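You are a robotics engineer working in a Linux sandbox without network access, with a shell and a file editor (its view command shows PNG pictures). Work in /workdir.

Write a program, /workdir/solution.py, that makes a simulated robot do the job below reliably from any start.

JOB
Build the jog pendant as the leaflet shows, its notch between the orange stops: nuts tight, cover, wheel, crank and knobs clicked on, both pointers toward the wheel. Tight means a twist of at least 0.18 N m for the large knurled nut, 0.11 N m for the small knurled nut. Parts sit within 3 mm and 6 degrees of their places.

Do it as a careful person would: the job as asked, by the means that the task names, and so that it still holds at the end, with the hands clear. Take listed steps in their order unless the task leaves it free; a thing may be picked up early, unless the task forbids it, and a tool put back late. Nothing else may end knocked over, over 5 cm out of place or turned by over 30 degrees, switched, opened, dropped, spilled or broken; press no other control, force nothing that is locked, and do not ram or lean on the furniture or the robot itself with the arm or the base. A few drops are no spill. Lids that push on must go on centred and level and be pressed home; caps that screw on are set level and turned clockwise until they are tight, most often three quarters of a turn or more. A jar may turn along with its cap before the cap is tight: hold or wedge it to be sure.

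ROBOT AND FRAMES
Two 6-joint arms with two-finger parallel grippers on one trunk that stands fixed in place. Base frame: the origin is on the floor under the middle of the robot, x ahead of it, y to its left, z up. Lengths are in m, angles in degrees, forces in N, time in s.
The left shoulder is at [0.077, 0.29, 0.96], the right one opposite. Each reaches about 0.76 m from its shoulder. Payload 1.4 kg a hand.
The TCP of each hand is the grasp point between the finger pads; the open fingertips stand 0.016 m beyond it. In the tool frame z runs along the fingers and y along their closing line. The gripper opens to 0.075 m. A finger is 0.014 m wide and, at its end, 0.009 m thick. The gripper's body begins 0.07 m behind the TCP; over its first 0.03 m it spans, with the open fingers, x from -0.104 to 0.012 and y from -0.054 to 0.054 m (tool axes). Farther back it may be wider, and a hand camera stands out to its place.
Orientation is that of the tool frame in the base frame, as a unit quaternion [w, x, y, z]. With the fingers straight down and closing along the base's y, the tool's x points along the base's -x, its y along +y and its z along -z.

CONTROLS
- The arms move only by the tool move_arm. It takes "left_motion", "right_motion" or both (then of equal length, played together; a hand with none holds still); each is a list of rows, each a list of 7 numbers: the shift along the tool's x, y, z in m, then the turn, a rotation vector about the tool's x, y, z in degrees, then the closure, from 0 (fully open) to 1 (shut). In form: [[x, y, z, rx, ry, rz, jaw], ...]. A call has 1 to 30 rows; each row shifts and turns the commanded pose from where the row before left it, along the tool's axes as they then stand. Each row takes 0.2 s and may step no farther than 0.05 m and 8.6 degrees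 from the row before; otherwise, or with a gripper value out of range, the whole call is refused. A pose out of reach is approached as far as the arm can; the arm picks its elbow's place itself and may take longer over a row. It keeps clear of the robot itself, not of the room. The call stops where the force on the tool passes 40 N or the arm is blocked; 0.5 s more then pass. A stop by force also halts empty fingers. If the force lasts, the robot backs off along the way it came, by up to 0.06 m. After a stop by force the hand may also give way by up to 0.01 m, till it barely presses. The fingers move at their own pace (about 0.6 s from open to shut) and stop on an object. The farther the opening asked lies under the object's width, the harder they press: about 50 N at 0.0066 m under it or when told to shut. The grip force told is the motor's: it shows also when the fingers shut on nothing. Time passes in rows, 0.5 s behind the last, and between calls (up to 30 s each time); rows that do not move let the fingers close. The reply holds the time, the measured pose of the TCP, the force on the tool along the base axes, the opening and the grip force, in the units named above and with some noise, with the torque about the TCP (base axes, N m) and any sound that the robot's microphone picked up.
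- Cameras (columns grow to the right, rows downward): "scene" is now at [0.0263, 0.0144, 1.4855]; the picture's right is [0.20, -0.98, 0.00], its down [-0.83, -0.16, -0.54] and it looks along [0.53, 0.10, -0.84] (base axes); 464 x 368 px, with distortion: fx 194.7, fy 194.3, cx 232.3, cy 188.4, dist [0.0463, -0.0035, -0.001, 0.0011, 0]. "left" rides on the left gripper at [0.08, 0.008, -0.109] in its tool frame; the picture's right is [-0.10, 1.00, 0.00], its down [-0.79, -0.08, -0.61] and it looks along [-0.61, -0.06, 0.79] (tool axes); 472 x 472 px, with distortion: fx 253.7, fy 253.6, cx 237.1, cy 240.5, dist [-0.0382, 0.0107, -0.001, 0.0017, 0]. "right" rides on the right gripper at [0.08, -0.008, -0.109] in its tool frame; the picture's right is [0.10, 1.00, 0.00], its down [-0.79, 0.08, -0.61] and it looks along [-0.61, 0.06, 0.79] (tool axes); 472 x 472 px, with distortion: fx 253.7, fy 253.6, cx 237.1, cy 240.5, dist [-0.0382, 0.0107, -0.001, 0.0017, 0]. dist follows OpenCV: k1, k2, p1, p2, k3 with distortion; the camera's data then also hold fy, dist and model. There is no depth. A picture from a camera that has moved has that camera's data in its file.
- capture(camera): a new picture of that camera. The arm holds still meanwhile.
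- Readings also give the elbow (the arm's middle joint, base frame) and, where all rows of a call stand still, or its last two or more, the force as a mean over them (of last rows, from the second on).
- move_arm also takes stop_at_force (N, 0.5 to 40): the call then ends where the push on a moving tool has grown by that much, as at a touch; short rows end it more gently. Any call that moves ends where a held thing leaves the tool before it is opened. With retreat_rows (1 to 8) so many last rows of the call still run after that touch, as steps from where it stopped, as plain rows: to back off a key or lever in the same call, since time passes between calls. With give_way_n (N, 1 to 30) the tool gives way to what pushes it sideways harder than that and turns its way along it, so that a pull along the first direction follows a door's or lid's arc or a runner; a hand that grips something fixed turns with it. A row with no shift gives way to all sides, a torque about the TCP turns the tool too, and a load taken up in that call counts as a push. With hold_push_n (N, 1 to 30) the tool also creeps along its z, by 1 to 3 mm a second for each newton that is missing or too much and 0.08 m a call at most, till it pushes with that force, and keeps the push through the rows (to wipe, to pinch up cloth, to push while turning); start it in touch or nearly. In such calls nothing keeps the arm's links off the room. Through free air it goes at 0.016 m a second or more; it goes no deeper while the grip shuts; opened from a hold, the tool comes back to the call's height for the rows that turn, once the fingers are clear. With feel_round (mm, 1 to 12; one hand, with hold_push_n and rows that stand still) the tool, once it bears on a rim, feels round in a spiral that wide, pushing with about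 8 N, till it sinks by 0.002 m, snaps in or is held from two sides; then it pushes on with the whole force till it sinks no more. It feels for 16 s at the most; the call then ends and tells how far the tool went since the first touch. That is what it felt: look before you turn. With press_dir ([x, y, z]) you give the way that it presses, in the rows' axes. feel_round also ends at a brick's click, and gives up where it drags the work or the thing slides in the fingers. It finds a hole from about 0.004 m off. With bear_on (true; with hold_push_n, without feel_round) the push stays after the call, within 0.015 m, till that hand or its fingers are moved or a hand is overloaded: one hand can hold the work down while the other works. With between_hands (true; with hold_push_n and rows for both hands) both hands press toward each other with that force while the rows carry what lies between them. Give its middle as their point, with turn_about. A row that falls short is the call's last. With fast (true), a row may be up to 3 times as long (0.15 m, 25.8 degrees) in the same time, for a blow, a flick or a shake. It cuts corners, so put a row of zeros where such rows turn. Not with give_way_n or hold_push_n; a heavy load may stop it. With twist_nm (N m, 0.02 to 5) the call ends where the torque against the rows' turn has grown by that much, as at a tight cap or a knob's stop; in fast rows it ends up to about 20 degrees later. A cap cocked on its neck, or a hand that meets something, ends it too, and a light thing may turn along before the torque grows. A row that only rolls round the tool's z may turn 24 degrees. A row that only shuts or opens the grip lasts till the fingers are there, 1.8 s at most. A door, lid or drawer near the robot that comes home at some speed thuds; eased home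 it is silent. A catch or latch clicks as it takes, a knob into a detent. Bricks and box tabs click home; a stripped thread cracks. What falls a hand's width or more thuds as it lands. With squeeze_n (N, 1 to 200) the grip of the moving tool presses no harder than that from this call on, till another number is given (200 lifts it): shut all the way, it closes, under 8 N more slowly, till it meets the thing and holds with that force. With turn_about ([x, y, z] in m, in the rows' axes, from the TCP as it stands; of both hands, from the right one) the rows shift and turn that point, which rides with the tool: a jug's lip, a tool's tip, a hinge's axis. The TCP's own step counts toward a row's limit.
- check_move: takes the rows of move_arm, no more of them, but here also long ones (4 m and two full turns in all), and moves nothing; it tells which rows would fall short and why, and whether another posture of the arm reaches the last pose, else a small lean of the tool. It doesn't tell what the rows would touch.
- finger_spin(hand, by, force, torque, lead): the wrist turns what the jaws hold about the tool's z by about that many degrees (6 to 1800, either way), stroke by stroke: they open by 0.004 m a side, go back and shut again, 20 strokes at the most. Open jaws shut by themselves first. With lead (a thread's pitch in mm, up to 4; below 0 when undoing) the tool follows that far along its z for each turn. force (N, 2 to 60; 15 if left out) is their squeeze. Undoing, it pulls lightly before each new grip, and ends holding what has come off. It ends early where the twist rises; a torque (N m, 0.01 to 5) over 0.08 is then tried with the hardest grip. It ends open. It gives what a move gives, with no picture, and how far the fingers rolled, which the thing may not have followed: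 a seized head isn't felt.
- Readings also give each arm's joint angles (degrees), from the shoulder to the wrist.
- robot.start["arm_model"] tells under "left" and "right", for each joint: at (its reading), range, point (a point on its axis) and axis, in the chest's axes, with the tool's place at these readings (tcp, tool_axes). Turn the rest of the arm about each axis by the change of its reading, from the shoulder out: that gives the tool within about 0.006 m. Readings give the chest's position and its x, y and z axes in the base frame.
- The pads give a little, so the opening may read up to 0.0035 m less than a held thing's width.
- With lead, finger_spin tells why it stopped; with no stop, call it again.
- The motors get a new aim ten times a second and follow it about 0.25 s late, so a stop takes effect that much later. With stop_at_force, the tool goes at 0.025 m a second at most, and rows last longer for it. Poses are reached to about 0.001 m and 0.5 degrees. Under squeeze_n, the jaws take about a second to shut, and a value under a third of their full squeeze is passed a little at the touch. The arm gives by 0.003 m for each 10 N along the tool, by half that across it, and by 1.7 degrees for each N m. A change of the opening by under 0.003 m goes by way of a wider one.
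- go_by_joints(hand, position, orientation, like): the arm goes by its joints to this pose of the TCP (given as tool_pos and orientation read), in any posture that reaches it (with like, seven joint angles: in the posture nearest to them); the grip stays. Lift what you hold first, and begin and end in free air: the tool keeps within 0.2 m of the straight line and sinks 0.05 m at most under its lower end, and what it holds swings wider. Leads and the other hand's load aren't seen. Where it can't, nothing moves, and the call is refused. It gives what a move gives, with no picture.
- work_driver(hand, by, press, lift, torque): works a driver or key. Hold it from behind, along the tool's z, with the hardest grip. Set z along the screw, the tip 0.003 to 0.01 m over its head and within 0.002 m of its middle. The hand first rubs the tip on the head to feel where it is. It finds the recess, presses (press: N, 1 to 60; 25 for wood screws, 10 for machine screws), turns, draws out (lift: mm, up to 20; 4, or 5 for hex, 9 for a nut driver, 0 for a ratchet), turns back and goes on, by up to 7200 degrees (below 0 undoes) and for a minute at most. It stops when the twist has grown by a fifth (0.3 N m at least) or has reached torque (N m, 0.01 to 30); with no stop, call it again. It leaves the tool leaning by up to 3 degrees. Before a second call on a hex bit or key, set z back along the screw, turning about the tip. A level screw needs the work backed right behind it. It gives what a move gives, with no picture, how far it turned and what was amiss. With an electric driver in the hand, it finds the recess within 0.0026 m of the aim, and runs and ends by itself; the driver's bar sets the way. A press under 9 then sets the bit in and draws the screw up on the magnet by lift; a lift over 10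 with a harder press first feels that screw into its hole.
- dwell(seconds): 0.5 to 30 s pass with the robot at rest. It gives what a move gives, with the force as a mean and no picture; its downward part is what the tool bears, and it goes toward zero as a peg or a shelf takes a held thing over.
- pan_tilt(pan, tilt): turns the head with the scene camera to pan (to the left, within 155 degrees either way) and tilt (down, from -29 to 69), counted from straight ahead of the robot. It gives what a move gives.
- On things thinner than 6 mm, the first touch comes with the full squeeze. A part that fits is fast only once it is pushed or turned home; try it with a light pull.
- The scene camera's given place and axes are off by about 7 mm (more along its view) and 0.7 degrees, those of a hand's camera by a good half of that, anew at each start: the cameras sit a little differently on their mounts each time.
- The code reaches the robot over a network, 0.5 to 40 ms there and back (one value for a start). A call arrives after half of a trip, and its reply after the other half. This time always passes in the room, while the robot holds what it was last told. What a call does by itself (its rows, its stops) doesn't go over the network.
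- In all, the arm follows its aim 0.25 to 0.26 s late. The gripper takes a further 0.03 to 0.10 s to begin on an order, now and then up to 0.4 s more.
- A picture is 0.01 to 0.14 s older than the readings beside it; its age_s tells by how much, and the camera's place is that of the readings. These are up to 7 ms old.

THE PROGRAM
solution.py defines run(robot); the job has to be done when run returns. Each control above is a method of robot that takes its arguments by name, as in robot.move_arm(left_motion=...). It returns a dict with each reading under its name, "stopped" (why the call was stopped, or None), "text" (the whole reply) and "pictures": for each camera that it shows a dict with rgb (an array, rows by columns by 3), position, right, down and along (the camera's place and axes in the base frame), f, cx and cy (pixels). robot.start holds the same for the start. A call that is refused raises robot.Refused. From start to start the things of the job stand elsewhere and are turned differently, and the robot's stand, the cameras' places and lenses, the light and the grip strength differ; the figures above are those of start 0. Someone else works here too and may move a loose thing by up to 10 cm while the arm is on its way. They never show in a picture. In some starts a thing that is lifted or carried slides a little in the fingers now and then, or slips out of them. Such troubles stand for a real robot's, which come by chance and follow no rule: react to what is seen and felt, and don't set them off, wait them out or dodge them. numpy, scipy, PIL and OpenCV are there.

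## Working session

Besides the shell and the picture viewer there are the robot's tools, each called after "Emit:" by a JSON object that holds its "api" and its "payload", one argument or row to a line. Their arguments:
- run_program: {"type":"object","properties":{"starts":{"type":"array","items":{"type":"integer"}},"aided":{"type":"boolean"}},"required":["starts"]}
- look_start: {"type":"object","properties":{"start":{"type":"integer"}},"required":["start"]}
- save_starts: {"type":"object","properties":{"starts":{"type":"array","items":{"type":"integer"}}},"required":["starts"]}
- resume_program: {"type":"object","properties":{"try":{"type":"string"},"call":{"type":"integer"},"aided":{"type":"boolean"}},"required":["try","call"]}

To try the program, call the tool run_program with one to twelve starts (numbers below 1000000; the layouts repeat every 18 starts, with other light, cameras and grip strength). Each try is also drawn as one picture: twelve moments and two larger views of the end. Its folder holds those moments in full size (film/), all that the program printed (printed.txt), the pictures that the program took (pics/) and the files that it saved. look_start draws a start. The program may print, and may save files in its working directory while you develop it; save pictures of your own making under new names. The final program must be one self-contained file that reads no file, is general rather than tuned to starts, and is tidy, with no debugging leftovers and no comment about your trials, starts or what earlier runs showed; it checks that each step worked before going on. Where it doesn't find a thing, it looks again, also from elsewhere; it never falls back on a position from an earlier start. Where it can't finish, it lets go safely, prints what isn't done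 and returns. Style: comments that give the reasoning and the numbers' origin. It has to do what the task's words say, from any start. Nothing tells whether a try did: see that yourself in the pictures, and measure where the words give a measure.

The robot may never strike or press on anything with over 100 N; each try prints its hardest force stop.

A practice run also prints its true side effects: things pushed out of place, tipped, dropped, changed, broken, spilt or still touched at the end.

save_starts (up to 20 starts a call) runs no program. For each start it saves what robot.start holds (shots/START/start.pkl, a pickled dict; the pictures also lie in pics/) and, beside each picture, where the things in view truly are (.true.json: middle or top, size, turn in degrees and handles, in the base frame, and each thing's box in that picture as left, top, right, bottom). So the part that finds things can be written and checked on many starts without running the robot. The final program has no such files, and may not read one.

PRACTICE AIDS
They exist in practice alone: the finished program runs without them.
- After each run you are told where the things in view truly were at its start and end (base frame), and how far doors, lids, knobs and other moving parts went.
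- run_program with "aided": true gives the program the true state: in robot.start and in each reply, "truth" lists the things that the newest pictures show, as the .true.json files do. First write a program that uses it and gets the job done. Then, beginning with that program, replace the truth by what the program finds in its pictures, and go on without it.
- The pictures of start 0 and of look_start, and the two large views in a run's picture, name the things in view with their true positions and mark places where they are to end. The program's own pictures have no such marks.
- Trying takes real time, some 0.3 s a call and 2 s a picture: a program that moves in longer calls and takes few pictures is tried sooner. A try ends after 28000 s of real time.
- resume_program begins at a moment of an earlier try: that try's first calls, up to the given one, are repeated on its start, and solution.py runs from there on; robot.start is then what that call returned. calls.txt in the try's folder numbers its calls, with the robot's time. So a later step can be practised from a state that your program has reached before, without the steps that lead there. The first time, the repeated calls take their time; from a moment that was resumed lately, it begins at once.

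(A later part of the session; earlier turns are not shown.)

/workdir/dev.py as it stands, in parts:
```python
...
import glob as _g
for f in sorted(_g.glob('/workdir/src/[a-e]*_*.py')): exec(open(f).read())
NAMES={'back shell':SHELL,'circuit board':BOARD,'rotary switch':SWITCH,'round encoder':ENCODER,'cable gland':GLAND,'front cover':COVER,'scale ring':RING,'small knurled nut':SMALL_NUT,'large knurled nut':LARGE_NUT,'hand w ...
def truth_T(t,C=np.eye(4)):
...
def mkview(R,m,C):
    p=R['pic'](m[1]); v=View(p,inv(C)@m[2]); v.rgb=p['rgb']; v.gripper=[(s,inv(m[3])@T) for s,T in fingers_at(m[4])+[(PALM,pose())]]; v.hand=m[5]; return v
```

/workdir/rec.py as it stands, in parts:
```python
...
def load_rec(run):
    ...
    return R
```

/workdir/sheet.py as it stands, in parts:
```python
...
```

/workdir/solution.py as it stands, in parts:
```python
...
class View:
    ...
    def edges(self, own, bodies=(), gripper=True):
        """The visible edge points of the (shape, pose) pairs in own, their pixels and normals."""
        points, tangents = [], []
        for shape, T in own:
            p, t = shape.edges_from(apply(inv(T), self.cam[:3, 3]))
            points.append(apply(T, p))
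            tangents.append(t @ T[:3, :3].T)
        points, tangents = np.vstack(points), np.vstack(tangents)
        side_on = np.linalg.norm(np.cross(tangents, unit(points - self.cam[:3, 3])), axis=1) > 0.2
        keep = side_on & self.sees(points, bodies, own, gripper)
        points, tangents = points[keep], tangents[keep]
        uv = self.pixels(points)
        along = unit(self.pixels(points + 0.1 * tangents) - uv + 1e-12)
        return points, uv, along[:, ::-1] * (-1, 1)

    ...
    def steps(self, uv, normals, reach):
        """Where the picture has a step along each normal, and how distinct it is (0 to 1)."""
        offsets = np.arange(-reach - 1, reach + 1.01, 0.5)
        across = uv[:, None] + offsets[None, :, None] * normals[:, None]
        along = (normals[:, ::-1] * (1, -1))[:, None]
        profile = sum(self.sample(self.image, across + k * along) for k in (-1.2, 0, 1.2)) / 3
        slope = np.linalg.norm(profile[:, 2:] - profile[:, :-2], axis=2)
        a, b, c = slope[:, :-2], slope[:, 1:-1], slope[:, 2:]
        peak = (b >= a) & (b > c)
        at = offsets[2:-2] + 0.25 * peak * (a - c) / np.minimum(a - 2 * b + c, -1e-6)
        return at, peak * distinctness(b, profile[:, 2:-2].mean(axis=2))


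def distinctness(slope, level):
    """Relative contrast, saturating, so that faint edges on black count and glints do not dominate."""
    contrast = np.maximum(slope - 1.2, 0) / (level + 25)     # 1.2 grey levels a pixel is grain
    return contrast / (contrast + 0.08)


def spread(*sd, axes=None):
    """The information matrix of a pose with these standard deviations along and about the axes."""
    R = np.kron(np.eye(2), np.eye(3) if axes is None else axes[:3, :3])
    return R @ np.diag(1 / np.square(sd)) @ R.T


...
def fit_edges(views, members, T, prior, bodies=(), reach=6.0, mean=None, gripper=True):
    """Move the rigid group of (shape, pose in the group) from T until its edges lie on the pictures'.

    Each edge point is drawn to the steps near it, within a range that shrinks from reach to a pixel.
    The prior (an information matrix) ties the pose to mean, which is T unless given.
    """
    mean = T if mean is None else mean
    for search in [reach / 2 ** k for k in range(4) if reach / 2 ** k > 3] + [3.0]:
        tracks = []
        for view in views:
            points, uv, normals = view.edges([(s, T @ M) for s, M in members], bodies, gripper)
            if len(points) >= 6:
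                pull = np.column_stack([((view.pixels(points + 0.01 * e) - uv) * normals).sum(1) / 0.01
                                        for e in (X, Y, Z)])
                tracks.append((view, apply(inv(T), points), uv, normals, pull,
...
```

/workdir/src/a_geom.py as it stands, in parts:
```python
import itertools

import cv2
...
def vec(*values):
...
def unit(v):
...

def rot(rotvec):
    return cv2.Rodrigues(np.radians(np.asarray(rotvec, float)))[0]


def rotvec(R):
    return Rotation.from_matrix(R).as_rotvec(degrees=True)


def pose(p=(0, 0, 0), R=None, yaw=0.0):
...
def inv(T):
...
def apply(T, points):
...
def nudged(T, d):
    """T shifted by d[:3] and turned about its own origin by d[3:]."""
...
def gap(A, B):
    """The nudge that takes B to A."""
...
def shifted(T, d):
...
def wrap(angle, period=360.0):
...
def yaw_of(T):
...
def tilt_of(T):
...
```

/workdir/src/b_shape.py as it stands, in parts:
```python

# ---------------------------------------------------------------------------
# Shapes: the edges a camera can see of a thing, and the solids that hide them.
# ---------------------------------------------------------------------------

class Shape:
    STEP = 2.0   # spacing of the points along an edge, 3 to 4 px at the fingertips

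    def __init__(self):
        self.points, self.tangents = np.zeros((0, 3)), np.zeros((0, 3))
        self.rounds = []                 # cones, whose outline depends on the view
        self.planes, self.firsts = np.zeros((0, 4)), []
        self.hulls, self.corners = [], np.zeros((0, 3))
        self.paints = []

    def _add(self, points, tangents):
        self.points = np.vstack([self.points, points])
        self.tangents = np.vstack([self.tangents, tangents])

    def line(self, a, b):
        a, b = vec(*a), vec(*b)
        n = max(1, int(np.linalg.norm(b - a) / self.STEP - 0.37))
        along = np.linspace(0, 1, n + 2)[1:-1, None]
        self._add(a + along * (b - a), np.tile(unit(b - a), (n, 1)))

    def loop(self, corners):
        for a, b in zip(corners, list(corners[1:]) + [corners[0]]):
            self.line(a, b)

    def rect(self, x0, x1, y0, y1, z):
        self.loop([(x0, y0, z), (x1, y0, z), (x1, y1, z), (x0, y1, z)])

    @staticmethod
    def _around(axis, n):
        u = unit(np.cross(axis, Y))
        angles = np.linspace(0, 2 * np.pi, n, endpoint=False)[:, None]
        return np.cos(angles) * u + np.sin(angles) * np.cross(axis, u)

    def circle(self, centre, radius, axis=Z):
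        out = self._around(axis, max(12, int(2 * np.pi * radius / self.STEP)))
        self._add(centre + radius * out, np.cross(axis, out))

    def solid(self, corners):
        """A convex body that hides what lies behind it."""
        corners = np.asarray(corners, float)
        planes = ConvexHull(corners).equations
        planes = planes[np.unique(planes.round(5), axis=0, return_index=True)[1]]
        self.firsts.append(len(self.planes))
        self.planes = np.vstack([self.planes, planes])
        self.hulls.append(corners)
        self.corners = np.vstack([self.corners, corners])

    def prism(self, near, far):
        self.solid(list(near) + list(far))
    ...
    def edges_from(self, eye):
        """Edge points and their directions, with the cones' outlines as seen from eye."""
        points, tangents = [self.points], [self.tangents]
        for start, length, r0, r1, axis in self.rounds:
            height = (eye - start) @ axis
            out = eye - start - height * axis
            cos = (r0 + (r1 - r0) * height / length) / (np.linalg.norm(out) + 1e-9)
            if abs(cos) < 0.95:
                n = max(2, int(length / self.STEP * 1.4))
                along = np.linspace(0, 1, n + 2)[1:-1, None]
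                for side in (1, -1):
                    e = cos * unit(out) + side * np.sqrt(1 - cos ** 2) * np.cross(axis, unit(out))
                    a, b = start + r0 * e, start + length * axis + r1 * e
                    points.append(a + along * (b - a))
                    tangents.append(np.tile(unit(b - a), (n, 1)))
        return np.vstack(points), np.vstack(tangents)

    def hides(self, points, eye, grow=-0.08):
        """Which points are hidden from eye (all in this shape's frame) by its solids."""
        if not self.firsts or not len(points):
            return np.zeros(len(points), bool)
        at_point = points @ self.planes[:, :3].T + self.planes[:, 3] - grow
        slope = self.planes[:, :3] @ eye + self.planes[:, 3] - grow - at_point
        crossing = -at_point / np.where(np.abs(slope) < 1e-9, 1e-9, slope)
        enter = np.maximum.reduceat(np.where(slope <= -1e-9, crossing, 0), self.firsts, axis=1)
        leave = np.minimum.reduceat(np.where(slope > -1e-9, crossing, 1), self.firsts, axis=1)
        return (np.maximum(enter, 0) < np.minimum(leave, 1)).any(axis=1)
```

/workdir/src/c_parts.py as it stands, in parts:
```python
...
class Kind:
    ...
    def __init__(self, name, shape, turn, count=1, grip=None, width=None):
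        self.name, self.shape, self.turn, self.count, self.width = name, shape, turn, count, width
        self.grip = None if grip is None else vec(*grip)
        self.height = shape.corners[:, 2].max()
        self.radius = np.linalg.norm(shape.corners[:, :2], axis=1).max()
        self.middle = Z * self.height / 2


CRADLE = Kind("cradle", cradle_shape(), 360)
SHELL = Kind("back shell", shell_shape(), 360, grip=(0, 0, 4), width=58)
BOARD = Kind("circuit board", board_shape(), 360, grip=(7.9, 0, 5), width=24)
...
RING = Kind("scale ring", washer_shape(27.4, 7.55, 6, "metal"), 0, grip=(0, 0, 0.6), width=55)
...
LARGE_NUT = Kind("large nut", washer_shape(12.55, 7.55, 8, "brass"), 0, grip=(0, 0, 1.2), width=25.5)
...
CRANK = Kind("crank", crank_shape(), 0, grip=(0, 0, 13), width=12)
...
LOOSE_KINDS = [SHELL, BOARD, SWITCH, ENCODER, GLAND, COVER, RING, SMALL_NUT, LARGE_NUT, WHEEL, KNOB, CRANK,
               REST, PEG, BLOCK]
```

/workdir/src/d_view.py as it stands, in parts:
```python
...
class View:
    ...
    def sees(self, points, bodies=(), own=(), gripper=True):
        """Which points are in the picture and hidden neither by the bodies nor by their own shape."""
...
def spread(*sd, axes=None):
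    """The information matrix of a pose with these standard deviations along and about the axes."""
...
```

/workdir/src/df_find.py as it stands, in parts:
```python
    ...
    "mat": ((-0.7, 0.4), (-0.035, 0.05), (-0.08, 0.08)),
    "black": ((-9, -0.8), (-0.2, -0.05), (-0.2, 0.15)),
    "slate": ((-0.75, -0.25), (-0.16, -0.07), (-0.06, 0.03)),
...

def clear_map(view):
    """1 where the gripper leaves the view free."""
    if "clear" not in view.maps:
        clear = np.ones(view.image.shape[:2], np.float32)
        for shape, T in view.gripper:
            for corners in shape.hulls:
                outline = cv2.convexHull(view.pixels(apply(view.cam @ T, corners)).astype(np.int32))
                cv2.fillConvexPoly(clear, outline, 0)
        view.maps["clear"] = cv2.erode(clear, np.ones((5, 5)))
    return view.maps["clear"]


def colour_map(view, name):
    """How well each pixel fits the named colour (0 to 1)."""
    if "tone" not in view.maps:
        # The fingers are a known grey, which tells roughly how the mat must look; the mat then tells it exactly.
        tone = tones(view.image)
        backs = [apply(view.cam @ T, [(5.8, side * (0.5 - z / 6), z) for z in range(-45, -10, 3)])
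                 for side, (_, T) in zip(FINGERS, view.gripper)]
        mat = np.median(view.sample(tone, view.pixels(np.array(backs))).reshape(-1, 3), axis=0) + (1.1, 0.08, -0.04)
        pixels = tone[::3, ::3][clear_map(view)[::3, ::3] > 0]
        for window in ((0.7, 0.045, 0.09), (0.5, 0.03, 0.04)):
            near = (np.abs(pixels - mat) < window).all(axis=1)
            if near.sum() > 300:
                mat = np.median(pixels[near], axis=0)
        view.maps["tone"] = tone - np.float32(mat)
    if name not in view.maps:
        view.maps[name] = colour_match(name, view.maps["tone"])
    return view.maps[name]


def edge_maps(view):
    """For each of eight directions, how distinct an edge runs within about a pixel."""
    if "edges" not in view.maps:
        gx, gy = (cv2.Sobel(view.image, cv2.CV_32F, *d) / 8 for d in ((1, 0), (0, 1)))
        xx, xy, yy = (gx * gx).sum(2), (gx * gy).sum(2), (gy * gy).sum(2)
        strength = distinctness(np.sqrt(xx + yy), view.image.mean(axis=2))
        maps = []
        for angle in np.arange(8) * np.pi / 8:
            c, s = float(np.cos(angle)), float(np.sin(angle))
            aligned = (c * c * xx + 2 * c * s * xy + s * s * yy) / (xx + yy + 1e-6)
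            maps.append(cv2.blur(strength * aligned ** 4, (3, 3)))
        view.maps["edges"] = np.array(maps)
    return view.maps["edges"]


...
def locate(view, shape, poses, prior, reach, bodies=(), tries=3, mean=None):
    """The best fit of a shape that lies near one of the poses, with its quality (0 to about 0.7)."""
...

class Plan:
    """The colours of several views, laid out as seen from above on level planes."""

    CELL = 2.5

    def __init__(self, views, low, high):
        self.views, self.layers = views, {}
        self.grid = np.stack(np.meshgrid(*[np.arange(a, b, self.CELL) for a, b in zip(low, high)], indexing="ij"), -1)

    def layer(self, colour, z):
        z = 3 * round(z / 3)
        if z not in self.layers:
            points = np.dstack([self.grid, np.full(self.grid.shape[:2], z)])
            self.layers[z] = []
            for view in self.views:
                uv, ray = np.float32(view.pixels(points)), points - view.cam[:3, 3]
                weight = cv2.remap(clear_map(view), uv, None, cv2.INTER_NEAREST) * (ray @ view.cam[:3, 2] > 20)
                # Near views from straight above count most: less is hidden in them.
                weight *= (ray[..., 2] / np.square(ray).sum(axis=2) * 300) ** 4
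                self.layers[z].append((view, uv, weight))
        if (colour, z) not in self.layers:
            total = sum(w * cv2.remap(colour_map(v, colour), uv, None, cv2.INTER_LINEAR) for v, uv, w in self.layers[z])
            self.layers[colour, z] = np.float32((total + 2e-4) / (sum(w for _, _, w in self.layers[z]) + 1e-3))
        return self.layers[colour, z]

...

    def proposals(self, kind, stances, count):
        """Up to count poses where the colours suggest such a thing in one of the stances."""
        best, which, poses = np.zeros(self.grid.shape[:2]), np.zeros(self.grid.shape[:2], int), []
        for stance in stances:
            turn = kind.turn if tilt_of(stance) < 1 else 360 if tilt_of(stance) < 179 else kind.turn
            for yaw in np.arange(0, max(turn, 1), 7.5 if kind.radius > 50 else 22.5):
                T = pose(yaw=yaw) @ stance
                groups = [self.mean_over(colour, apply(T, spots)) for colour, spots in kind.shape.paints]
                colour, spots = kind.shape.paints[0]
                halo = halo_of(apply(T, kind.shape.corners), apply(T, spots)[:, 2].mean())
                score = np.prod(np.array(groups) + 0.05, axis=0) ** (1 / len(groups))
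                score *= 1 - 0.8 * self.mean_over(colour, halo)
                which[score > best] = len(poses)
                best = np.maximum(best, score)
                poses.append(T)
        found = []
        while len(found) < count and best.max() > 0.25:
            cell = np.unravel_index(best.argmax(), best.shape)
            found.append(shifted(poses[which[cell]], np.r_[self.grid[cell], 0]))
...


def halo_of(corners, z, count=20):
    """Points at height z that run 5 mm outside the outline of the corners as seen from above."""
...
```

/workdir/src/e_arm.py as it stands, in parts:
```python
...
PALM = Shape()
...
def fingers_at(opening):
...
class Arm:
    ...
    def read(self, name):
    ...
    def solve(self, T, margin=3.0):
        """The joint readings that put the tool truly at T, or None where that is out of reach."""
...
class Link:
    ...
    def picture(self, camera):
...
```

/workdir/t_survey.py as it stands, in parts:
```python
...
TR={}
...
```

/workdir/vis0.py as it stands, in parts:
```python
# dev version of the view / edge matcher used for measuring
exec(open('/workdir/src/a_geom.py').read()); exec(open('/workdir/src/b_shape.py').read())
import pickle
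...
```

View /workdir/v/b.png

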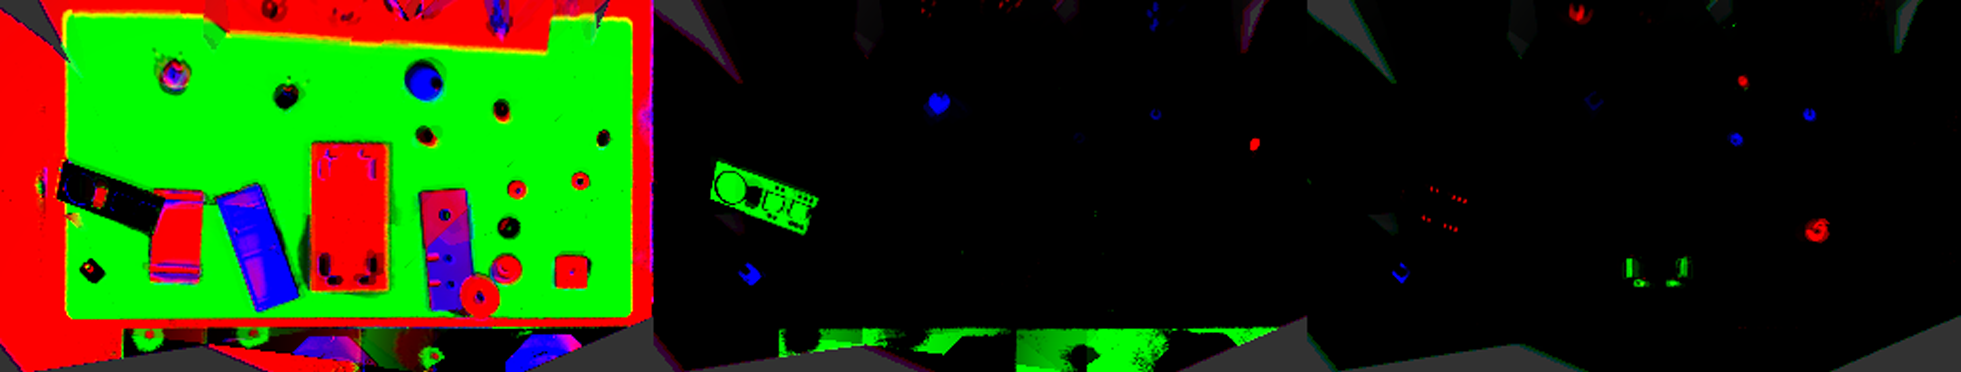

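```bash
cd /workdir; python3 - <<'EOF'
s=open('src/df_find.py').read()
s=s.replace('''    "black": ((-9, -0.8), (-0.2, -0.05), (-0.2, 0.15)),''','''    "black": ((-9, -0.65), (-0.2, -0.05), (-0.2, 0.15)),''')
s+='''

class Thing:
    """A thing on the bench: its pose, how uncertain that is, and where it is in the job."""

    def __init__(self, kind, T, covariance=None, quality=0.0):
        self.kind, self.T, self.quality = kind, T, quality
        self.covariance = np.linalg.inv(FLAT) if covariance is None else covariance
        self.fixed = False      # part of the assembly

    @property
    def body(self):
        return self.kind.shape, self.T

    @property
    def middle(self):
        return apply(self.T, self.kind.middle)

    @property
    def corners(self):
        return apply(self.T, self.kind.shape.corners)

    def clashes(self, other):
        """Whether the two would have to be inside each other."""
        for a, b in ((self, other), (other, self)):
            points = np.vstack([a.middle] + [apply(a.T, spots) for _, spots in a.kind.shape.paints])
            planes = b.kind.envelope
            depth = -(apply(inv(b.T), points) @ planes[:, :3].T + planes[:, 3]).max(axis=1)
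            if depth[0] > 0.5 or (depth > -1).mean() > 0.4:
                return True
        return False


FLAT = spread(5, 5, 1.2, 0.4, 0.4, 6)       # a thing that stands on the mat
PROPPED = spread(5, 5, 5, 8, 8, 6)          # a thing that lies on another


def on_mat(kind, T):
    return shifted(T, -Z * apply(T, kind.shape.corners)[:, 2].min())


def turned(kind, T, axis_angle):
    """T turned about the thing's middle."""
    middle = apply(T, kind.middle)
    return pose(middle, rot(axis_angle)) @ shifted(T, -middle)


def examine(view, kind, guess, bodies=()):
    """The Thing of this kind that the view shows near the guess: first on the mat, then propped up."""
    if kind.turn == 0 and tilt_of(guess) < 45:
        yaws = [0]
    elif kind.radius > 50:
        yaws = [flip + d for flip in range(0, kind.turn, 180) for d in (-4, 0, 4)]
    else:
        yaws = np.arange(0, kind.turn or 360, 15)
    reach = 12 * view.f[0] / np.linalg.norm(guess[:3, 3] - view.cam[:3, 3])     # 12 mm
    fit = locate(view, kind.shape, [on_mat(kind, turned(kind, guess, Z * yaw)) for yaw in yaws], FLAT, reach, bodies)
    prior = FLAT
    if kind.may_lean:
        base = fit.T if fit.quality > 0.3 else guess
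        poses = [shifted(on_mat(kind, base), Z * z) for z in (8, 14)]
        poses += [on_mat(kind, turned(kind, base, rot(Z * way) @ X * tilt))
                  for tilt in (10, 20, 30) for way in range(0, 360, 45 if tilt < 15 else 30)]
        propped = locate(view, kind.shape, poses, PROPPED, reach * 1.3, bodies, tries=5)
        if propped.quality > fit.quality + 0.02 and apply(propped.T, kind.shape.corners)[:, 2].min() > -5:
            fit, prior = propped, PROPPED
    return Thing(kind, fit.T, np.linalg.inv(prior + fit.information / 4), fit.quality)


def best_views(views, kind, T, bodies, count):
    """The views that show most of the thing, nearest first."""
    spots = apply(T, np.vstack([spots for _, spots in kind.shape.paints] + [kind.shape.points[::7]]))
    worth = [v.sees(spots, bodies).mean() ** 3 / np.linalg.norm(v.cam[:3, 3] - T[:3, 3]) for v in views]
    return [views[k] for k in np.argsort(worth)[::-1][:count] if worth[k] > 0.15 / 400]


def identify(plan, wanted, known):
    """The things of the wanted kinds (a kind is listed once for each) that the plan's views show."""
    bodies, candidates = [thing.body for thing in known], []
    for kind in dict.fromkeys(wanted):
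        for T in plan.proposals(kind, kind.stances, wanted.count(kind) + 4):
            if not any(Thing(kind, T).clashes(other) for other in known):
                seen = [examine(view, kind, T, bodies) for view in best_views(plan.views, kind, T, bodies, 2)]
                if seen:
                    best = max(seen, key=lambda thing: thing.quality)
                    best.quality = (best.quality + np.mean([thing.quality for thing in seen])) / 2
                    candidates.append(best)
    found, wanted = [], list(wanted)
    for thing in sorted(candidates, key=lambda thing: -thing.quality):
        if thing.quality > 0.33 and thing.kind in wanted and not any(map(thing.clashes, found + known)):
            wanted.remove(thing.kind)
            found.append(thing)
    identify.candidates = candidates
    return found
'''
s=s.replace('''    def __init__(self, views, low, high):
        self.views, self.layers = views, {}
        self.grid = np.stack(np.meshgrid(*[np.arange(a, b, self.CELL) for a, b in zip(low, high)], indexing="ij"), -1)
''','''    def __init__(self, views, low, high):
        self.views, self.layers = views, {}
        self.grid = np.stack(np.meshgrid(*[np.arange(a, b, self.CELL) for a, b in zip(low, high)], indexing="ij"), -1)
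        self.region = np.ones(self.grid.shape[:2], bool)      # where proposals are made

    def mat_region(self):
        """The cells of the mat that shows round the origin, with the things on it filled in."""
        def disc(radius):
            return cv2.getStructuringElement(cv2.MORPH_ELLIPSE, (2 * int(radius / self.CELL) + 1,) * 2)
        mat = cv2.morphologyEx(np.uint8(self.layer("mat", 0) > 0.6), cv2.MORPH_OPEN, disc(5))
        mat = cv2.morphologyEx(np.pad(mat, 30), cv2.MORPH_CLOSE, disc(60))[30:-30, 30:-30]
        outline = max(cv2.findContours(mat.copy(), cv2.RETR_EXTERNAL, cv2.CHAIN_APPROX_SIMPLE)[0], key=cv2.contourArea)
        return cv2.drawContours(np.zeros_like(mat), [outline], 0, 1, -1) > 0
''')
s=s.replace("        found = []\n        while len(found) < count and best.max() > 0.25:","        found, best = [], best * self.region\n        while len(found) < count and best.max() > 0.25:")
open('src/df_find.py','w').write(s)
s=open('src/c_parts.py').read()
s=s.replace('''        self.middle = Z * self.height / 2
''','''        self.middle = Z * self.height / 2
        self.envelope = ConvexHull(shape.corners).equations
        self.stances, self.may_lean = [pose()], False
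''')
s+='''BOARD.may_lean = RING.may_lean = LARGE_NUT.may_lean = True
BOARD.stances.append(pose(Z * 12))
RING.stances.append(pose(Z * 12))
CRANK.stances.append(pose((-13, 0, 4.8), rot(Y * 86.5)))
'''
open('src/c_parts.py','w').write(s)
EOF
cat > t_find.py <<'EOF'
from dev import *
import time,sys
ims=[]
for run in sys.argv[1:]:
    R=load_rec(run); C=[m[1] for m in R['marks'] if m[0]=='C'][0]; TR=[m[1] for m in R['marks'] if m[0]=='truth'][0]
    vs=[mkview(R,m,C) for m in R['marks'] if m[0]=='survey']
    t0=time.time(); plan=Plan(vs,(-200,-400),(290,460)); out=[]
    plan.region=cv2.dilate(np.uint8(plan.mat_region()),np.ones((13,13)))>0
    cr=Thing(CRADLE,pose())
    F=identify(plan,[k for k in LOOSE_KINDS for _ in range(k.count)],[cr])
    used=[]
    for t in TR:
        k=NAMES.get(t['name'])
        if k is None or k is CRADLE: continue
        T=truth_T(t,C); c=[f for f in F if f.kind is k and np.linalg.norm(f.middle-(vec(*t['centre'])*1000-C[:3,3]))<16]
        if not c: out.append(f'MISS {k.name}{T[:2,3].round()}'); continue
        f=c[0]; used.append(f); dy=wrap(yaw_of(f.T)-yaw_of(T),k.turn) if k.turn else 0
        out.append(f"{k.name[-5:]} {f.quality:.2f}"+(f" YAW{dy:.0f}" if abs(dy)>6 else '')+(f" t{tilt_of(f.T):.0f}/{t['tilt']} z{f.middle[2]:.0f}/{t['centre'][2]*1000-740:.0f}" if t['tilt']>2 or tilt_of(f.T)>2 or t['foot_top_z'][0]>.742 else ''))
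    print(run,round(time.time()-t0,1),'; '.join(out)); print('   FALSE',[(f.kind.name,f.middle.round(),round(f.quality,2)) for f in F if f not in used])
    print('   rejected',[(f.kind.name[-5:],float(round(f.quality,2))) for f in sorted(identify.candidates,key=lambda f:-f.quality) if f not in F and not any(u.kind is f.kind and np.linalg.norm(u.middle-f.middle)<10 for u in F)][:7])
EOF
python3 t_find.py 011_start0 011_start2 011_start6 > v/o1.txt & python3 t_find.py 011_start9 011_start11 011_start17 > v/o2.txt; wait; cat v/o1.txt v/o2.txt
```

```text
011_start0 32.2 shell 0.64; board 0.70 t2/0 z18/9; MISS encoder[148. -45.]; witch 0.66; witch 0.65; gland 0.67; MISS scale ring[ -57. -190.]; cover 0.72; e nut 0.71 t16/19 z5/8; wheel 0.68; l nut 0.63; l nut 0.66; knob 0.67 YAW-10; MISS knob[211. -74.]; block 0.71;  rest 0.60; crank 0.62; g peg 0.61
   FALSE [('scale ring', array([231., 168.,  17.]), np.float64(0.67)), ('knob', array([236., -85.,   7.]), np.float64(0.54))]
   rejected [(' ring', 0.66), ('cover', 0.63), ('crank', 0.59), ('crank', 0.58), ('l nut', 0.55), ('knob', 0.53), ('knob', 0.52)]
011_start2 24.5 MISS back shell[ 64. 354.]; board 0.62; coder 0.57; witch 0.57; witch 0.66; gland 0.58;  ring 0.68 t0/25 z3/14; cover 0.71; e nut 0.71 t3/0 z11/4; wheel 0.67; crank 0.62; l nut 0.68; l nut 0.63; knob 0.65 YAW-8; knob 0.65 YAW7;  rest 0.56; block 0.38; g peg 0.64
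   FALSE [('back shell', array([  9., 349.,  10.]), np.float64(0.47))]
   rejected [('cover', 0.5), ('coder', 0.46), ('cover', 0.45), ('gland', 0.44), ('cover', 0.44), (' ring', 0.39), ('l nut', 0.39)]
011_start6 22.0 shell 0.59; board 0.63; coder 0.52; witch 0.62; witch 0.63; gland 0.53;  ring 0.67 t0/0 z2/11; cover 0.72; MISS large nut[  -9. -178.]; wheel 0.66; crank 0.56; l nut 0.64; l nut 0.63; knob 0.66 YAW-8; knob 0.66 YAW14; g peg 0.64;  rest 0.53; block 0.69
   FALSE [('large nut', array([237., 108.,   3.]), np.float64(0.33))]
   rejected [('cover', 0.62), ('crank', 0.5), ('cover', 0.46), ('gland', 0.43), ('l nut', 0.42), ('shell', 0.41), ('coder', 0.41)]
011_start9 33.2 shell 0.66; board 0.68 t4/5 z23/25; coder 0.64; witch 0.65; gland 0.59;  ring 0.75 t1/0 z10/16; MISS front cover[ -27. -121.]; e nut 0.75 t21/0 z4/4; wheel 0.70; crank 0.69; l nut 0.65; l nut 0.68; knob 0.68 YAW-12; knob 0.70 YAW12; witch 0.66; block 0.72; g peg 0.68; MISS board rest[ 36. 212.]
   FALSE [('front cover', array([  11., -117.,    5.]), np.float64(0.47))]
   rejected [('cover', 0.64), ('cover', 0.62), ('gland', 0.48), (' ring', 0.47), ('coder', 0.46), ('shell', 0.44), ('l nut', 0.41)]
011_start11 25.6 shell 0.65; board 0.66 t15/16 z19/18; witch 0.63; witch 0.63; gland 0.49;  ring 0.71 t23/23 z9/13; cover 0.70; e nut 0.67 t3/0 z8/4; wheel 0.65; crank 0.54; l nut 0.66; l nut 0.66; knob 0.57; knob 0.60 YAW-23; coder 0.59;  rest 0.58; g peg 0.55; block 0.68
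   FALSE []
   rejected [('cover', 0.58), ('crank', 0.5), ('board', 0.5), (' ring', 0.48), (' ring', 0.46), ('cover', 0.42), ('shell', 0.41)]
011_start17 24.6 shell 0.60; board 0.58 t15/18 z20/22; coder 0.52; witch 0.53; witch 0.57; gland 0.57;  ring 0.59; cover 0.74; e nut 0.67 t15/16 z7/7; wheel 0.66; crank 0.65; l nut 0.59; l nut 0.59; knob 0.63 YAW-15; knob 0.60 YAW13; g peg 0.62;  rest 0.42; block 0.71
   FALSE []
   rejected [('cover', 0.6), ('crank', 0.54), ('cover', 0.54), ('crank', 0.49), ('l nut', 0.43), ('coder', 0.42), ('cover', 0.41)]
```

```bash
cd /workdir; cat > src/d_view.py <<'EOF'


# ---------------------------------------------------------------------------
# Pictures, and fitting shapes to their edges.
# ---------------------------------------------------------------------------

# Ranges of log brightness, greenness and warmth against the mat's, which takes out light and colour cast.
COLOURS = {
    "mat": ((-0.7, 0.4), (-0.035, 0.05), (-0.08, 0.08)),
    "black": ((-9, -0.65), (-0.2, -0.05), (-0.2, 0.15)),
    "slate": ((-0.75, -0.25), (-0.16, -0.07), (-0.06, 0.03)),
    "grey": ((-0.7, 0.0), (-0.16, -0.07), (-0.06, 0.03)),
    "metal": ((-0.75, 9), (-0.18, -0.07), (-0.1, 0.16)),
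    "pale": ((0.05, 9), (-0.18, -0.05), (-0.4, 0.2)),
    "green": ((-9, -0.2), (0.12, 9), (-0.6, 0.1)),
    "navy": ((-9, -0.35), (-0.2, 0.05), (-9, -0.35)),
    "blue": ((-0.45, 0.4), (-0.2, 0.1), (-9, -0.45)),
    "brass": ((-1.2, 9), (-0.06, 0.2), (0.25, 1.1)),
    "orange": ((-1.2, 0.4), (-0.35, 0.05), (0.9, 9)),
    "red": ((-9, 0.2), (-9, -0.22), (0.3, 9)),
}
COLOUR_SOFTNESS = (0.2, 0.03, 0.08)


def distinctness(slope, level):
    """Relative contrast, saturating, so that faint edges on black count and glints do not dominate."""
    contrast = np.maximum(slope - 1.2, 0) / (level + 25)     # 1.2 grey levels a pixel is grain
    return contrast / (contrast + 0.08)


def sample(image, uv):
    return cv2.remap(image, np.float32(uv), None, cv2.INTER_LINEAR, borderMode=cv2.BORDER_REPLICATE)


class View:
    """A hand camera's picture, with the best known pose of the camera and of the gripper before it."""

    def __init__(self, picture, cam, gripper):
        self.f = vec(picture["f"], picture.get("fy", picture["f"]))
        self.centre = vec(picture["cx"], picture["cy"])
        self.dist = vec(*picture.get("dist", [0] * 5))
        self.image = cv2.GaussianBlur(picture["rgb"].astype(np.float32), (0, 0), 0.6)
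        self.size = vec(*self.image.shape[1::-1])
        self.cam = cam
        self.gripper = gripper      # (shape, pose in the camera's frame), the two fingers first
        self.colours = {}

    @property
    def eye(self):
        return self.cam[:3, 3]

    def pixels(self, points):
        p = (points - self.eye) @ self.cam[:3, :3]
        depth = np.maximum(p[..., 2], 1.0)
        x, y = p[..., 0] / depth, p[..., 1] / depth
        r2 = np.minimum(x * x + y * y, 4.0)
        k1, k2, p1, p2, k3 = self.dist
        gain = 1 + r2 * (k1 + r2 * (k2 + r2 * k3))
        return self.centre + self.f * np.stack([x * gain + 2 * p1 * x * y + p2 * (r2 + 2 * x * x),
                                                y * gain + 2 * p2 * x * y + p1 * (r2 + 2 * y * y)], -1)

    @functools.cached_property
    def clear(self):
        """1 where the gripper leaves the view free."""
        clear = np.ones(self.image.shape[:2], np.float32)
        for shape, T in self.gripper:
            for corners in shape.hulls:
                outline = cv2.convexHull(self.pixels(apply(self.cam @ T, corners)).astype(np.int32))
                cv2.fillConvexPoly(clear, outline, 0)
        return cv2.erode(clear, np.ones((7, 7)))

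    @functools.cached_property
    def tone(self):
        """Each pixel's log brightness, greenness and warmth, less the mat's."""
        r, g, b = np.moveaxis(np.log(self.image + 4), -1, 0)
        tone = np.stack([np.log(self.image.mean(axis=-1) + 1), g - (r + b) / 2, r - b], -1)
        # The fingers are a known grey, which tells roughly how the mat must look; then the mat tells it itself.
        backs = [apply(self.cam @ T, [(5.8, side * (0.5 - z / 6), z) for z in range(-45, -10, 3)])
                 for side, (_, T) in zip((-1, 1), self.gripper)]
        mat = np.median(sample(tone, self.pixels(np.array(backs))).reshape(-1, 3), axis=0) + (1.1, 0.08, -0.04)
        pixels = tone[::3, ::3][self.clear[::3, ::3] > 0]
        for window in ((0.7, 0.045, 0.09), (0.5, 0.03, 0.04)):
            near = (np.abs(pixels - mat) < window).all(axis=1)
            if near.sum() > 300:
                mat = np.median(pixels[near], axis=0)
        return tone - np.float32(mat)

    def colour(self, name):
        """How well each pixel fits the named colour (0 to 1)."""
        if name not in self.colours:
            low, high = np.float32(COLOURS[name]).T
            outside = np.maximum(np.maximum(low - self.tone, self.tone - high), 0) / np.float32(COLOUR_SOFTNESS)
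            self.colours[name] = np.clip(1 - outside, 0, 1).prod(axis=-1)
        return self.colours[name]

    @functools.cached_property
    def edge_maps(self):
        """For each of eight directions, how distinct an edge runs within about a pixel."""
        gx, gy = (cv2.Sobel(self.image, cv2.CV_32F, *d) / 8 for d in ((1, 0), (0, 1)))
        xx, xy, yy = (gx * gx).sum(2), (gx * gy).sum(2), (gy * gy).sum(2)
        strength = distinctness(np.sqrt(xx + yy), self.image.mean(axis=2))
        maps = []
        for angle in np.arange(8) * np.pi / 8:
            c, s = float(np.cos(angle)), float(np.sin(angle))
            aligned = (c * c * xx + 2 * c * s * xy + s * s * yy) / (xx + yy + 1e-6)
            maps.append(cv2.blur(strength * np.square(np.square(aligned)), (3, 3)))
        return np.array(maps)

    def sees(self, points, bodies=(), own=(), gripper=True):
        """Which points are in the picture and hidden by neither gripper, bodies nor their own shapes."""
        uv = self.pixels(points)
        seen = ((uv > 3) & (uv < self.size - 4)).all(axis=1)
        if not seen.any():
            return seen
        # The gripper is grown a little, since an edge next to its outline is blurred into that.
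        screens = [(s, T, -0.08) for s, T in own] + [(s, T, -0.25) for s, T in bodies]
        if gripper and not sample(self.clear, uv[None, seen]).all():
            screens += [(s, self.cam @ T, 0.8) for s, T in self.gripper]
        for shape, T, grow in screens:
            seen[seen] = ~shape.hides((points[seen] - T[:3, 3]) @ T[:3, :3], (self.eye - T[:3, 3]) @ T[:3, :3], grow)
        return seen

    def edges(self, own, bodies=(), gripper=True):
        """The visible edge points of the (shape, pose) pairs in own, their pixels and normals."""
        points, tangents = [], []
        for shape, T in own:
            p, t = shape.edges_from((self.eye - T[:3, 3]) @ T[:3, :3])
            points.append(apply(T, p))
            tangents.append(t @ T[:3, :3].T)
        points, tangents = np.vstack(points), np.vstack(tangents)
        side_on = np.abs((tangents * unit(points - self.eye)).sum(axis=1)) < 0.98
        keep = side_on & self.sees(points, bodies, own, gripper)
        points, tangents = points[keep], tangents[keep]
        uv = self.pixels(points)
        along = unit(self.pixels(points + 0.1 * tangents) - uv + 1e-12)
        return points, uv, along[:, ::-1] * (-1, 1)

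    def steps(self, uv, normals, reach):
        """Where the picture has a step along each normal, and how distinct it is (0 to 1)."""
        offsets = np.arange(-reach - 1, reach + 1.01, 0.5)
        across = uv[:, None] + offsets[None, :, None] * normals[:, None]
        left, middle, right = (sample(self.image, across + k * (normals[:, ::-1] * (1, -1))[:, None])
                               for k in (-1.2, 0, 1.2))
        profile = (left + middle + right) / 3
        slope = np.linalg.norm(profile[:, 2:] - profile[:, :-2], axis=2)
        a, b, c = slope[:, :-2], slope[:, 1:-1], slope[:, 2:]
        peak = (b >= a) & (b > c)
        at = offsets[2:-2] + 0.25 * peak * (a - c) / np.minimum(a - 2 * b + c, -1e-6)
        askew = np.linalg.norm(right - left, axis=2)[:, 2:-2] / 2.4 / (b + 1e-6)     # the step runs another way
        return at, peak * distinctness(b, profile[:, 2:-2].mean(axis=2)) / (1 + (askew / 0.5) ** 4)


def spread(*sd, axes=None):
    """The information matrix of a pose with these standard deviations along and about the axes."""
    R = np.kron(np.eye(2), np.eye(3) if axes is None else axes[:3, :3])
    return R @ np.diag(1 / np.square(sd)) @ R.T


class Fit:
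    """A fitted pose T, the share of its edges that were found, and the pictures' information on it."""

    def __init__(self, T, support=0.0, count=0, information=np.zeros((6, 6))):
        self.T, self.support, self.count, self.information = T, support, count, information
        self.quality = 0.0


SLACK = 2.0     # pixels by which two pictures may disagree, since the arm's pose is only known to a millimetre or two


def fit_edges(views, members, T, prior, bodies=(), reach=4.0, mean=None, gripper=True):
    """Move the rigid group of (shape, pose in the group) from T until its edges lie on the pictures'.

    Each edge point is drawn to the steps near it, within a range that shrinks from reach to a pixel.
    The prior (an information matrix) ties the pose to mean, which is T unless given. The pose is that
    in the first view; the others may shift by their slack.
    """
    mean, slips = T if mean is None else mean, np.zeros((len(views), 2))
    for search in [reach / 2 ** k for k in range(4) if reach / 2 ** k > 3] + [3.0]:
        tracks = []
        for k, view in enumerate(views):
            points, uv, normals = view.edges([(s, T @ M) for s, M in members], bodies, gripper)
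            if len(points) >= 6:
                pull = np.column_stack([((view.pixels(points + 0.01 * e) - uv) * normals).sum(1) / 0.01
                                        for e in (X, Y, Z)])
                tracks.append((k, apply(inv(T), points), uv + slips[k], normals, pull,
                               *view.steps(uv + slips[k], normals, search)))
        if not tracks:
            return Fit(T)
        for sigma in np.geomspace(search / 2, max(0.7, search / 4), 5):
            H, g, found, slip_steps = np.zeros((6, 6)), np.zeros(6), [], []
            for k, local, uv, normals, pull, at, strength in tracks:
                points = apply(T, local)
                off = at - ((views[k].pixels(points) + slips[k] - uv) * normals).sum(1)[:, None]
                share = strength * np.exp(-0.5 * (off / sigma) ** 2)
                total = share.sum(1)
                found.append(total / (total + 0.25))
                # Neighbouring points err together, so each counts for 2 px rather than its own 0.4.
                J = np.c_[pull, np.radians(np.cross(points - T[:3, 3], pull)), normals]
                A, b = (J.T * found[-1]) @ J, J.T @ (found[-1] * (share * off).sum(1) / (total + 1e-9))
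                stiffness = 1 / SLACK ** 2 if k else 1e6
                give = np.linalg.inv(A[6:, 6:] + stiffness * np.eye(2))
                slip_steps.append((k, give @ (b[6:] - stiffness * slips[k]), give @ A[6:, :6]))
                H += A[:6, :6] - A[:6, 6:] @ slip_steps[-1][2]
                g += b[:6] - A[:6, 6:] @ slip_steps[-1][1]
            step = np.linalg.solve(H + prior, g - prior @ gap(T, mean))
            T = nudged(T, step)
            for k, own, coupled in slip_steps:
                slips[k] += own - coupled @ step
    found = np.concatenate(found)
    fit = Fit(T, found.sum() / (len(found) + 4), len(found), H)
    fit.slip = np.square(slips / SLACK).sum()
    return fit
EOF
python3 - <<'EOF'
s=open('src/b_shape.py').read()
s=s.replace('''            return np.zeros(len(points), bool)
''','''            return np.zeros(len(points), bool)
        if (np.minimum(points.min(axis=0), eye) > self.high + 1).any() or \\
                (np.maximum(points.max(axis=0), eye) < self.low - 1).any():
            return np.zeros(len(points), bool)
''')
s=s.replace("        self.corners = np.vstack([self.corners, corners])\n","        self.corners = np.vstack([self.corners, corners])\n        self.low, self.high = self.corners.min(axis=0), self.corners.max(axis=0)\n")
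s=s.replace('''                for side in (1, -1):
                    e = cos * unit(out) + side * np.sqrt(1 - cos ** 2) * np.cross(axis, unit(out))
''','''                out = unit(out)
                beside = np.sqrt(1 - cos ** 2) * cross(axis, out)
                for e in (cos * out + beside, cos * out - beside):
''')
open('src/b_shape.py','w').write(s)
s=open('src/a_geom.py').read()
s=s.replace("import itertools\n","import functools\nimport itertools\n")
s=s.replace("def rot(rotvec):","def cross(a, b):\n    return a[..., [1, 2, 0]] * b[..., [2, 0, 1]] - a[..., [2, 0, 1]] * b[..., [1, 2, 0]]\n\n\ndef rot(rotvec):")
s=s.replace('''    return Rotation.from_matrix(R).as_rotvec(degrees=True)''','''    if np.trace(R) < -0.9:      # near half a turn, where the short formula loses the axis
        return Rotation.from_matrix(R).as_rotvec(degrees=True)
    axis = vec(R[2, 1] - R[1, 2], R[0, 2] - R[2, 0], R[1, 0] - R[0, 1])
    sine = np.linalg.norm(axis) + 1e-15
    return axis / sine * np.degrees(np.arctan2(sine, np.trace(R) - 1))''')
open('src/a_geom.py','w').write(s)
import re,glob
for f in glob.glob('src/[a-e]*_*.py'):
    s=open(f).read(); open(f,'w').write(s.replace('np.cross(','cross('))
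s=open('src/df_find.py').read()
plan=s[s.index('class Plan:'):s.index('def examine(')]
plan=plan.replace('clear_map(view)','view.clear').replace('colour_map(v, colour)','v.colour(colour)').replace('view.cam[:3, 3]','view.eye')
head='''

# ---------------------------------------------------------------------------
# Finding things by colour and outline.
# ---------------------------------------------------------------------------

def slide(layers, which, uv, shifts):
    """The mean of layers[which] at the pixels uv, for each of the pixel shifts."""
    at = np.round(uv[:, None] + shifts).astype(int)
    return layers[which[:, None], at[..., 1].clip(0, layers.shape[1] - 1),
                  at[..., 0].clip(0, layers.shape[2] - 1)].mean(axis=0)


def colour_scores(view, own, bodies=(), shifts=np.zeros((1, 2))):
    """How well the paints of the (shape, pose) pairs agree with the picture: each group has to."""
    groups = [(colour, apply(T, spots)) for shape, T in own for colour, spots in shape.paints]
    if not groups:
        return np.ones(len(shifts))
    spots, logs = np.vstack([spots for _, spots in groups]), []
    uv, seen = view.pixels(spots), view.sees(spots, bodies, own)
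    group = np.repeat(np.arange(len(groups)), [len(spots) for _, spots in groups])
    for k in np.unique(group[seen]):
        mine = uv[seen & (group == k)]
        logs.append(np.log(0.1 + 0.9 * slide(view.colour(groups[k][0])[None], np.zeros(len(mine), int), mine, shifts)))
    return np.exp(np.mean(logs, axis=0)) if logs else np.full(len(shifts), 0.6)


def best_matches(views, members, poses, reach, bodies=(), gripper=True, axes=np.eye(3)):
    """The poses, each slid along the first two axes by up to reach mm to where it matches best; best first."""
    pixel = np.linalg.norm(poses[0][:3, 3] - views[0].eye) / views[0].f[0]
    count = int(np.clip(reach / pixel / 1.3, 2, 20))
    moves = np.mgrid[-count:count + 1, -count:count + 1].reshape(2, -1).T * reach / count @ axes[:3, :2].T
    matches = []
    for T in poses:
        own, total = [(s, T @ M) for s, M in members], np.zeros(len(moves))
        for view in views:
            points, uv, normals = view.edges(own, bodies, gripper)
            if len(uv) >= 10:
                every, middle = len(uv) // 130 + 1, points.mean(axis=0)
                directions = np.round(np.arctan2(normals[:, 1], normals[:, 0]) / (np.pi / 8)).astype(int) % 8
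                shifts = view.pixels(middle + moves) - view.pixels(middle)
                scores = slide(view.edge_maps, directions[::every], uv[::every], shifts)
                scores = scores * np.sqrt(colour_scores(view, own, bodies, shifts)) * len(uv) / (len(uv) + 4)
                if view is not views[0]:
                    scores = cv2.dilate(scores.reshape(2 * count + 1, -1), np.ones((3, 3))).ravel()
                total += scores
        matches.append((total.max(), shifted(T, moves[total.argmax()])))
    return [T for _, T in sorted(matches, key=lambda m: -m[0])]


def locate(views, shape, poses, prior, reach, bodies=(), tries=3, mean=None):
    """The best fit of a shape that lies near one of the poses, with its quality (0 to about 0.7)."""
    best = Fit(poses[0])
    for T in best_matches(views, [(shape, pose())], poses, reach, bodies)[:tries]:
        fit = fit_edges(views, [(shape, pose())], T, prior, bodies, mean=mean)
        if fit.count:
            colours = np.mean([colour_scores(view, [(shape, fit.T)], bodies)[0] for view in views])
            fit.quality = fit.support * np.sqrt(colours) - 0.01 * fit.slip
        if fit.quality > best.quality:
            best = fit
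    return best


'''
tail='''def examine(views, kind, guess, bodies=(), reach=12.0):
    """The Thing of this kind that the views show near the guess: on the mat, or else propped up."""
    if kind.turn == 0 and tilt_of(guess) < 45:
        yaws = [0]
    elif kind.radius > 50:
        yaws = [flip + d for flip in range(0, kind.turn, 180) for d in (-4, 0, 4)]
    else:
        yaws = np.arange(0, kind.turn or 360, 15)
    prior = FLAT
    fit = locate(views, kind.shape, [on_mat(kind, turned(kind, guess, Z * yaw)) for yaw in yaws], prior, reach, bodies)
    if kind.may_lean and fit.quality > 0.15:
        base = fit.T if fit.quality > 0.3 else guess
        poses = [shifted(on_mat(kind, base), Z * z) for z in (8, 14)]
        poses += [on_mat(kind, turned(kind, base, rot(Z * way) @ X * tilt))
                  for tilt in (10, 20, 30) for way in range(0, 360, 45 if tilt < 15 else 30)]
        propped = locate(views, kind.shape, poses, PROPPED, reach, bodies, tries=5)
        if propped.quality > fit.quality + 0.015 and apply(propped.T, kind.shape.corners)[:, 2].min() > -5:
            fit, prior = propped, PROPPED
    thing = Thing(kind, fit.T, np.linalg.inv(prior + fit.information / 4), fit.quality)
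    # A real thing has some mat round it, unlike its drawing on the leaflet or a patch of a larger thing.
    halo, shows = halo_of(thing.corners, 0), []
    for view in views:
        seen = view.sees(halo, bodies, [thing.body])
        shows += list(sample(view.colour("mat"), view.pixels(halo)[None])[0, seen])
    thing.quality *= min(1.0, 0.6 + (np.sum(shows) + 1) / (len(shows) + 2))
    return thing


def best_views(views, kind, T, bodies, count):
    """The views that show most of the thing, nearest first."""
    spots = apply(T, np.vstack([spots for _, spots in kind.shape.paints] + [kind.shape.points[::7]]))
    worth = [v.sees(spots, bodies).mean() ** 3 / np.linalg.norm(v.eye - T[:3, 3]) for v in views]
    return [views[k] for k in np.argsort(worth)[::-1][:count] if worth[k] > max(0.1 / 400, max(worth) / 3)]


def identify(plan, wanted, known):
    """The things of the wanted kinds (a kind is listed once for each) that the plan's views show."""
    found, wanted, candidates = [], list(wanted), []

    def judge(kind, T):
        bodies = [thing.body for thing in known + found]
        views = best_views(plan.views, kind, T, bodies, 2)
        return examine(views, kind, T, bodies) if views else Thing(kind, T)

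    for kind in dict.fromkeys(wanted):
        for T in plan.proposals(kind, wanted.count(kind) + 3):
            if not any(map(Thing(kind, T).clashes, known)):
                candidates.append(judge(kind, T))
    identify.candidates = list(candidates)
    while candidates:
        thing = max(candidates, key=lambda thing: thing.quality)
        candidates.remove(thing)
        if thing.quality > 0.36 and thing.kind in wanted and not any(map(thing.clashes, known + found)):
            wanted.remove(thing.kind)
            found.append(thing)
    return found
'''
plan=plan.replace("def proposals(self, kind, stances, count):","def proposals(self, kind, count):").replace("for stance in stances:","for stance in kind.stances:").replace("in one of the stances","in one of its stances").replace("best.max() > 0.25:","best.max() > max(0.25, 0.5 * top):").replace("found, best = [], best * self.region\n","found, best = [], best * self.region\n        top = best.max()\n")
open('src/df_find.py','w').write(head+plan+tail)
s=open('dev.py').read()
s=s.replace("v=View(p,inv(C)@m[2]); v.rgb=p['rgb']; v.gripper=[(s,inv(m[3])@T) for s,T in fingers_at(m[4])+[(PALM,pose())]];","v=View(p,inv(C)@m[2],[(s,inv(m[3])@T) for s,T in fingers_at(m[4])+[(PALM,pose())]]); v.rgb=p['rgb'];")
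open('dev.py','w').write(s)
s=open('t_find.py').read()
s=s.replace("plan.region=cv2.dilate(np.uint8(plan.mat_region()),np.ones((13,13)))>0","plan.region=plan.mat_region()")
open('t_find.py','w').write(s)
EOF
python3 t_find.py 011_start0 011_start2 011_start6 > v/o1.txt 2>&1 & python3 t_find.py 011_start9 011_start11 011_start17 > v/o2.txt 2>&1; wait; cat v/o1.txt v/o2.txt
```

```text
011_start0 21.5 shell 0.54; board 0.36; MISS encoder[148. -45.]; witch 0.50; witch 0.53; gland 0.58;  ring 0.55 t11/5 z5/5; cover 0.67; e nut 0.48 t16/19 z10/8; wheel 0.55; l nut 0.43; l nut 0.57; knob 0.55 YAW9; MISS knob[211. -74.]; block 0.56;  rest 0.54; crank 0.49; g peg 0.44
   FALSE []
   rejected [('cover', 0.57), (' ring', 0.37), ('cover', 0.36), ('coder', 0.34), ('shell', 0.34), ('crank', 0.32), ('cover', 0.32)]
011_start2 14.1 MISS back shell[ 64. 354.]; board 0.58; coder 0.51; witch 0.45; witch 0.45; gland 0.45;  ring 0.66 t0/25 z4/14; cover 0.65; e nut 0.54 t4/0 z2/4; wheel 0.56; MISS crank[-126.  -32.]; l nut 0.56; l nut 0.55; knob 0.38 YAW-13; MISS knob[ 189. -146.];  rest 0.50; MISS crank block[ -42. -348.]; g peg 0.54
   FALSE []
   rejected [('cover', 0.37), ('cover', 0.36), ('knob', 0.35), ('coder', 0.3), ('l nut', 0.29), (' ring', 0.28), ('crank', 0.25)]
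011_start6 11.6 shell 0.50; MISS circuit board[ 39. 372.]; coder 0.46; witch 0.49; witch 0.48; gland 0.43;  ring 0.62 t0/0 z3/11; cover 0.69; MISS large nut[  -9. -178.]; wheel 0.56; crank 0.46; l nut 0.58; l nut 0.40; knob 0.39 YAW-8; knob 0.56 YAW11; g peg 0.49;  rest 0.47; block 0.68
   FALSE []
   rejected [('cover', 0.55), ('l nut', 0.35), (' ring', 0.34), ('cover', 0.31), ('cover', 0.3), ('shell', 0.3), ('shell', 0.3)]
011_start9 19.6 shell 0.61; board 0.64 t5/5 z24/25; coder 0.49; witch 0.58; gland 0.46;  ring 0.59 t1/0 z13/16; cover 0.57; e nut 0.50; wheel 0.48; crank 0.56; l nut 0.60; l nut 0.39; MISS knob[151. -87.]; knob 0.54 YAW-13; witch 0.50; block 0.70; g peg 0.61; MISS board rest[ 36. 212.]
   FALSE []
   rejected [('cover', 0.57), ('shell', 0.38), ('cover', 0.37), ('shell', 0.36), ('coder', 0.35), (' ring', 0.33), (' ring', 0.3)]
011_start11 13.1 shell 0.58; board 0.61 t15/16 z19/18; witch 0.48; witch 0.49; MISS cable gland[ 74. 375.];  ring 0.64 t23/23 z12/13; cover 0.62; e nut 0.58 t4/0 z6/4; wheel 0.59; crank 0.48; l nut 0.57; l nut 0.66; knob 0.42 YAW7; knob 0.49 YAW9; coder 0.48;  rest 0.49; g peg 0.48; block 0.63
   FALSE []
   rejected [('cover', 0.56), ('cover', 0.41), ('shell', 0.36), ('shell', 0.33), (' rest', 0.3), ('gland', 0.29), (' ring', 0.28)]
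011_start17 11.5 shell 0.54; board 0.53 t17/18 z20/22; coder 0.43; witch 0.42; witch 0.43; gland 0.45;  ring 0.49; cover 0.65; e nut 0.57 t14/16 z7/7; wheel 0.60; crank 0.48; l nut 0.52; l nut 0.50; knob 0.50 YAW-18; knob 0.46 YAW11; g peg 0.56; MISS board rest[-25. 202.]; block 0.67
   FALSE []
   rejected [('cover', 0.57), ('cover', 0.35), ('cover', 0.33), (' ring', 0.31), (' rest', 0.31), ('shell', 0.3), ('coder', 0.29)]
```

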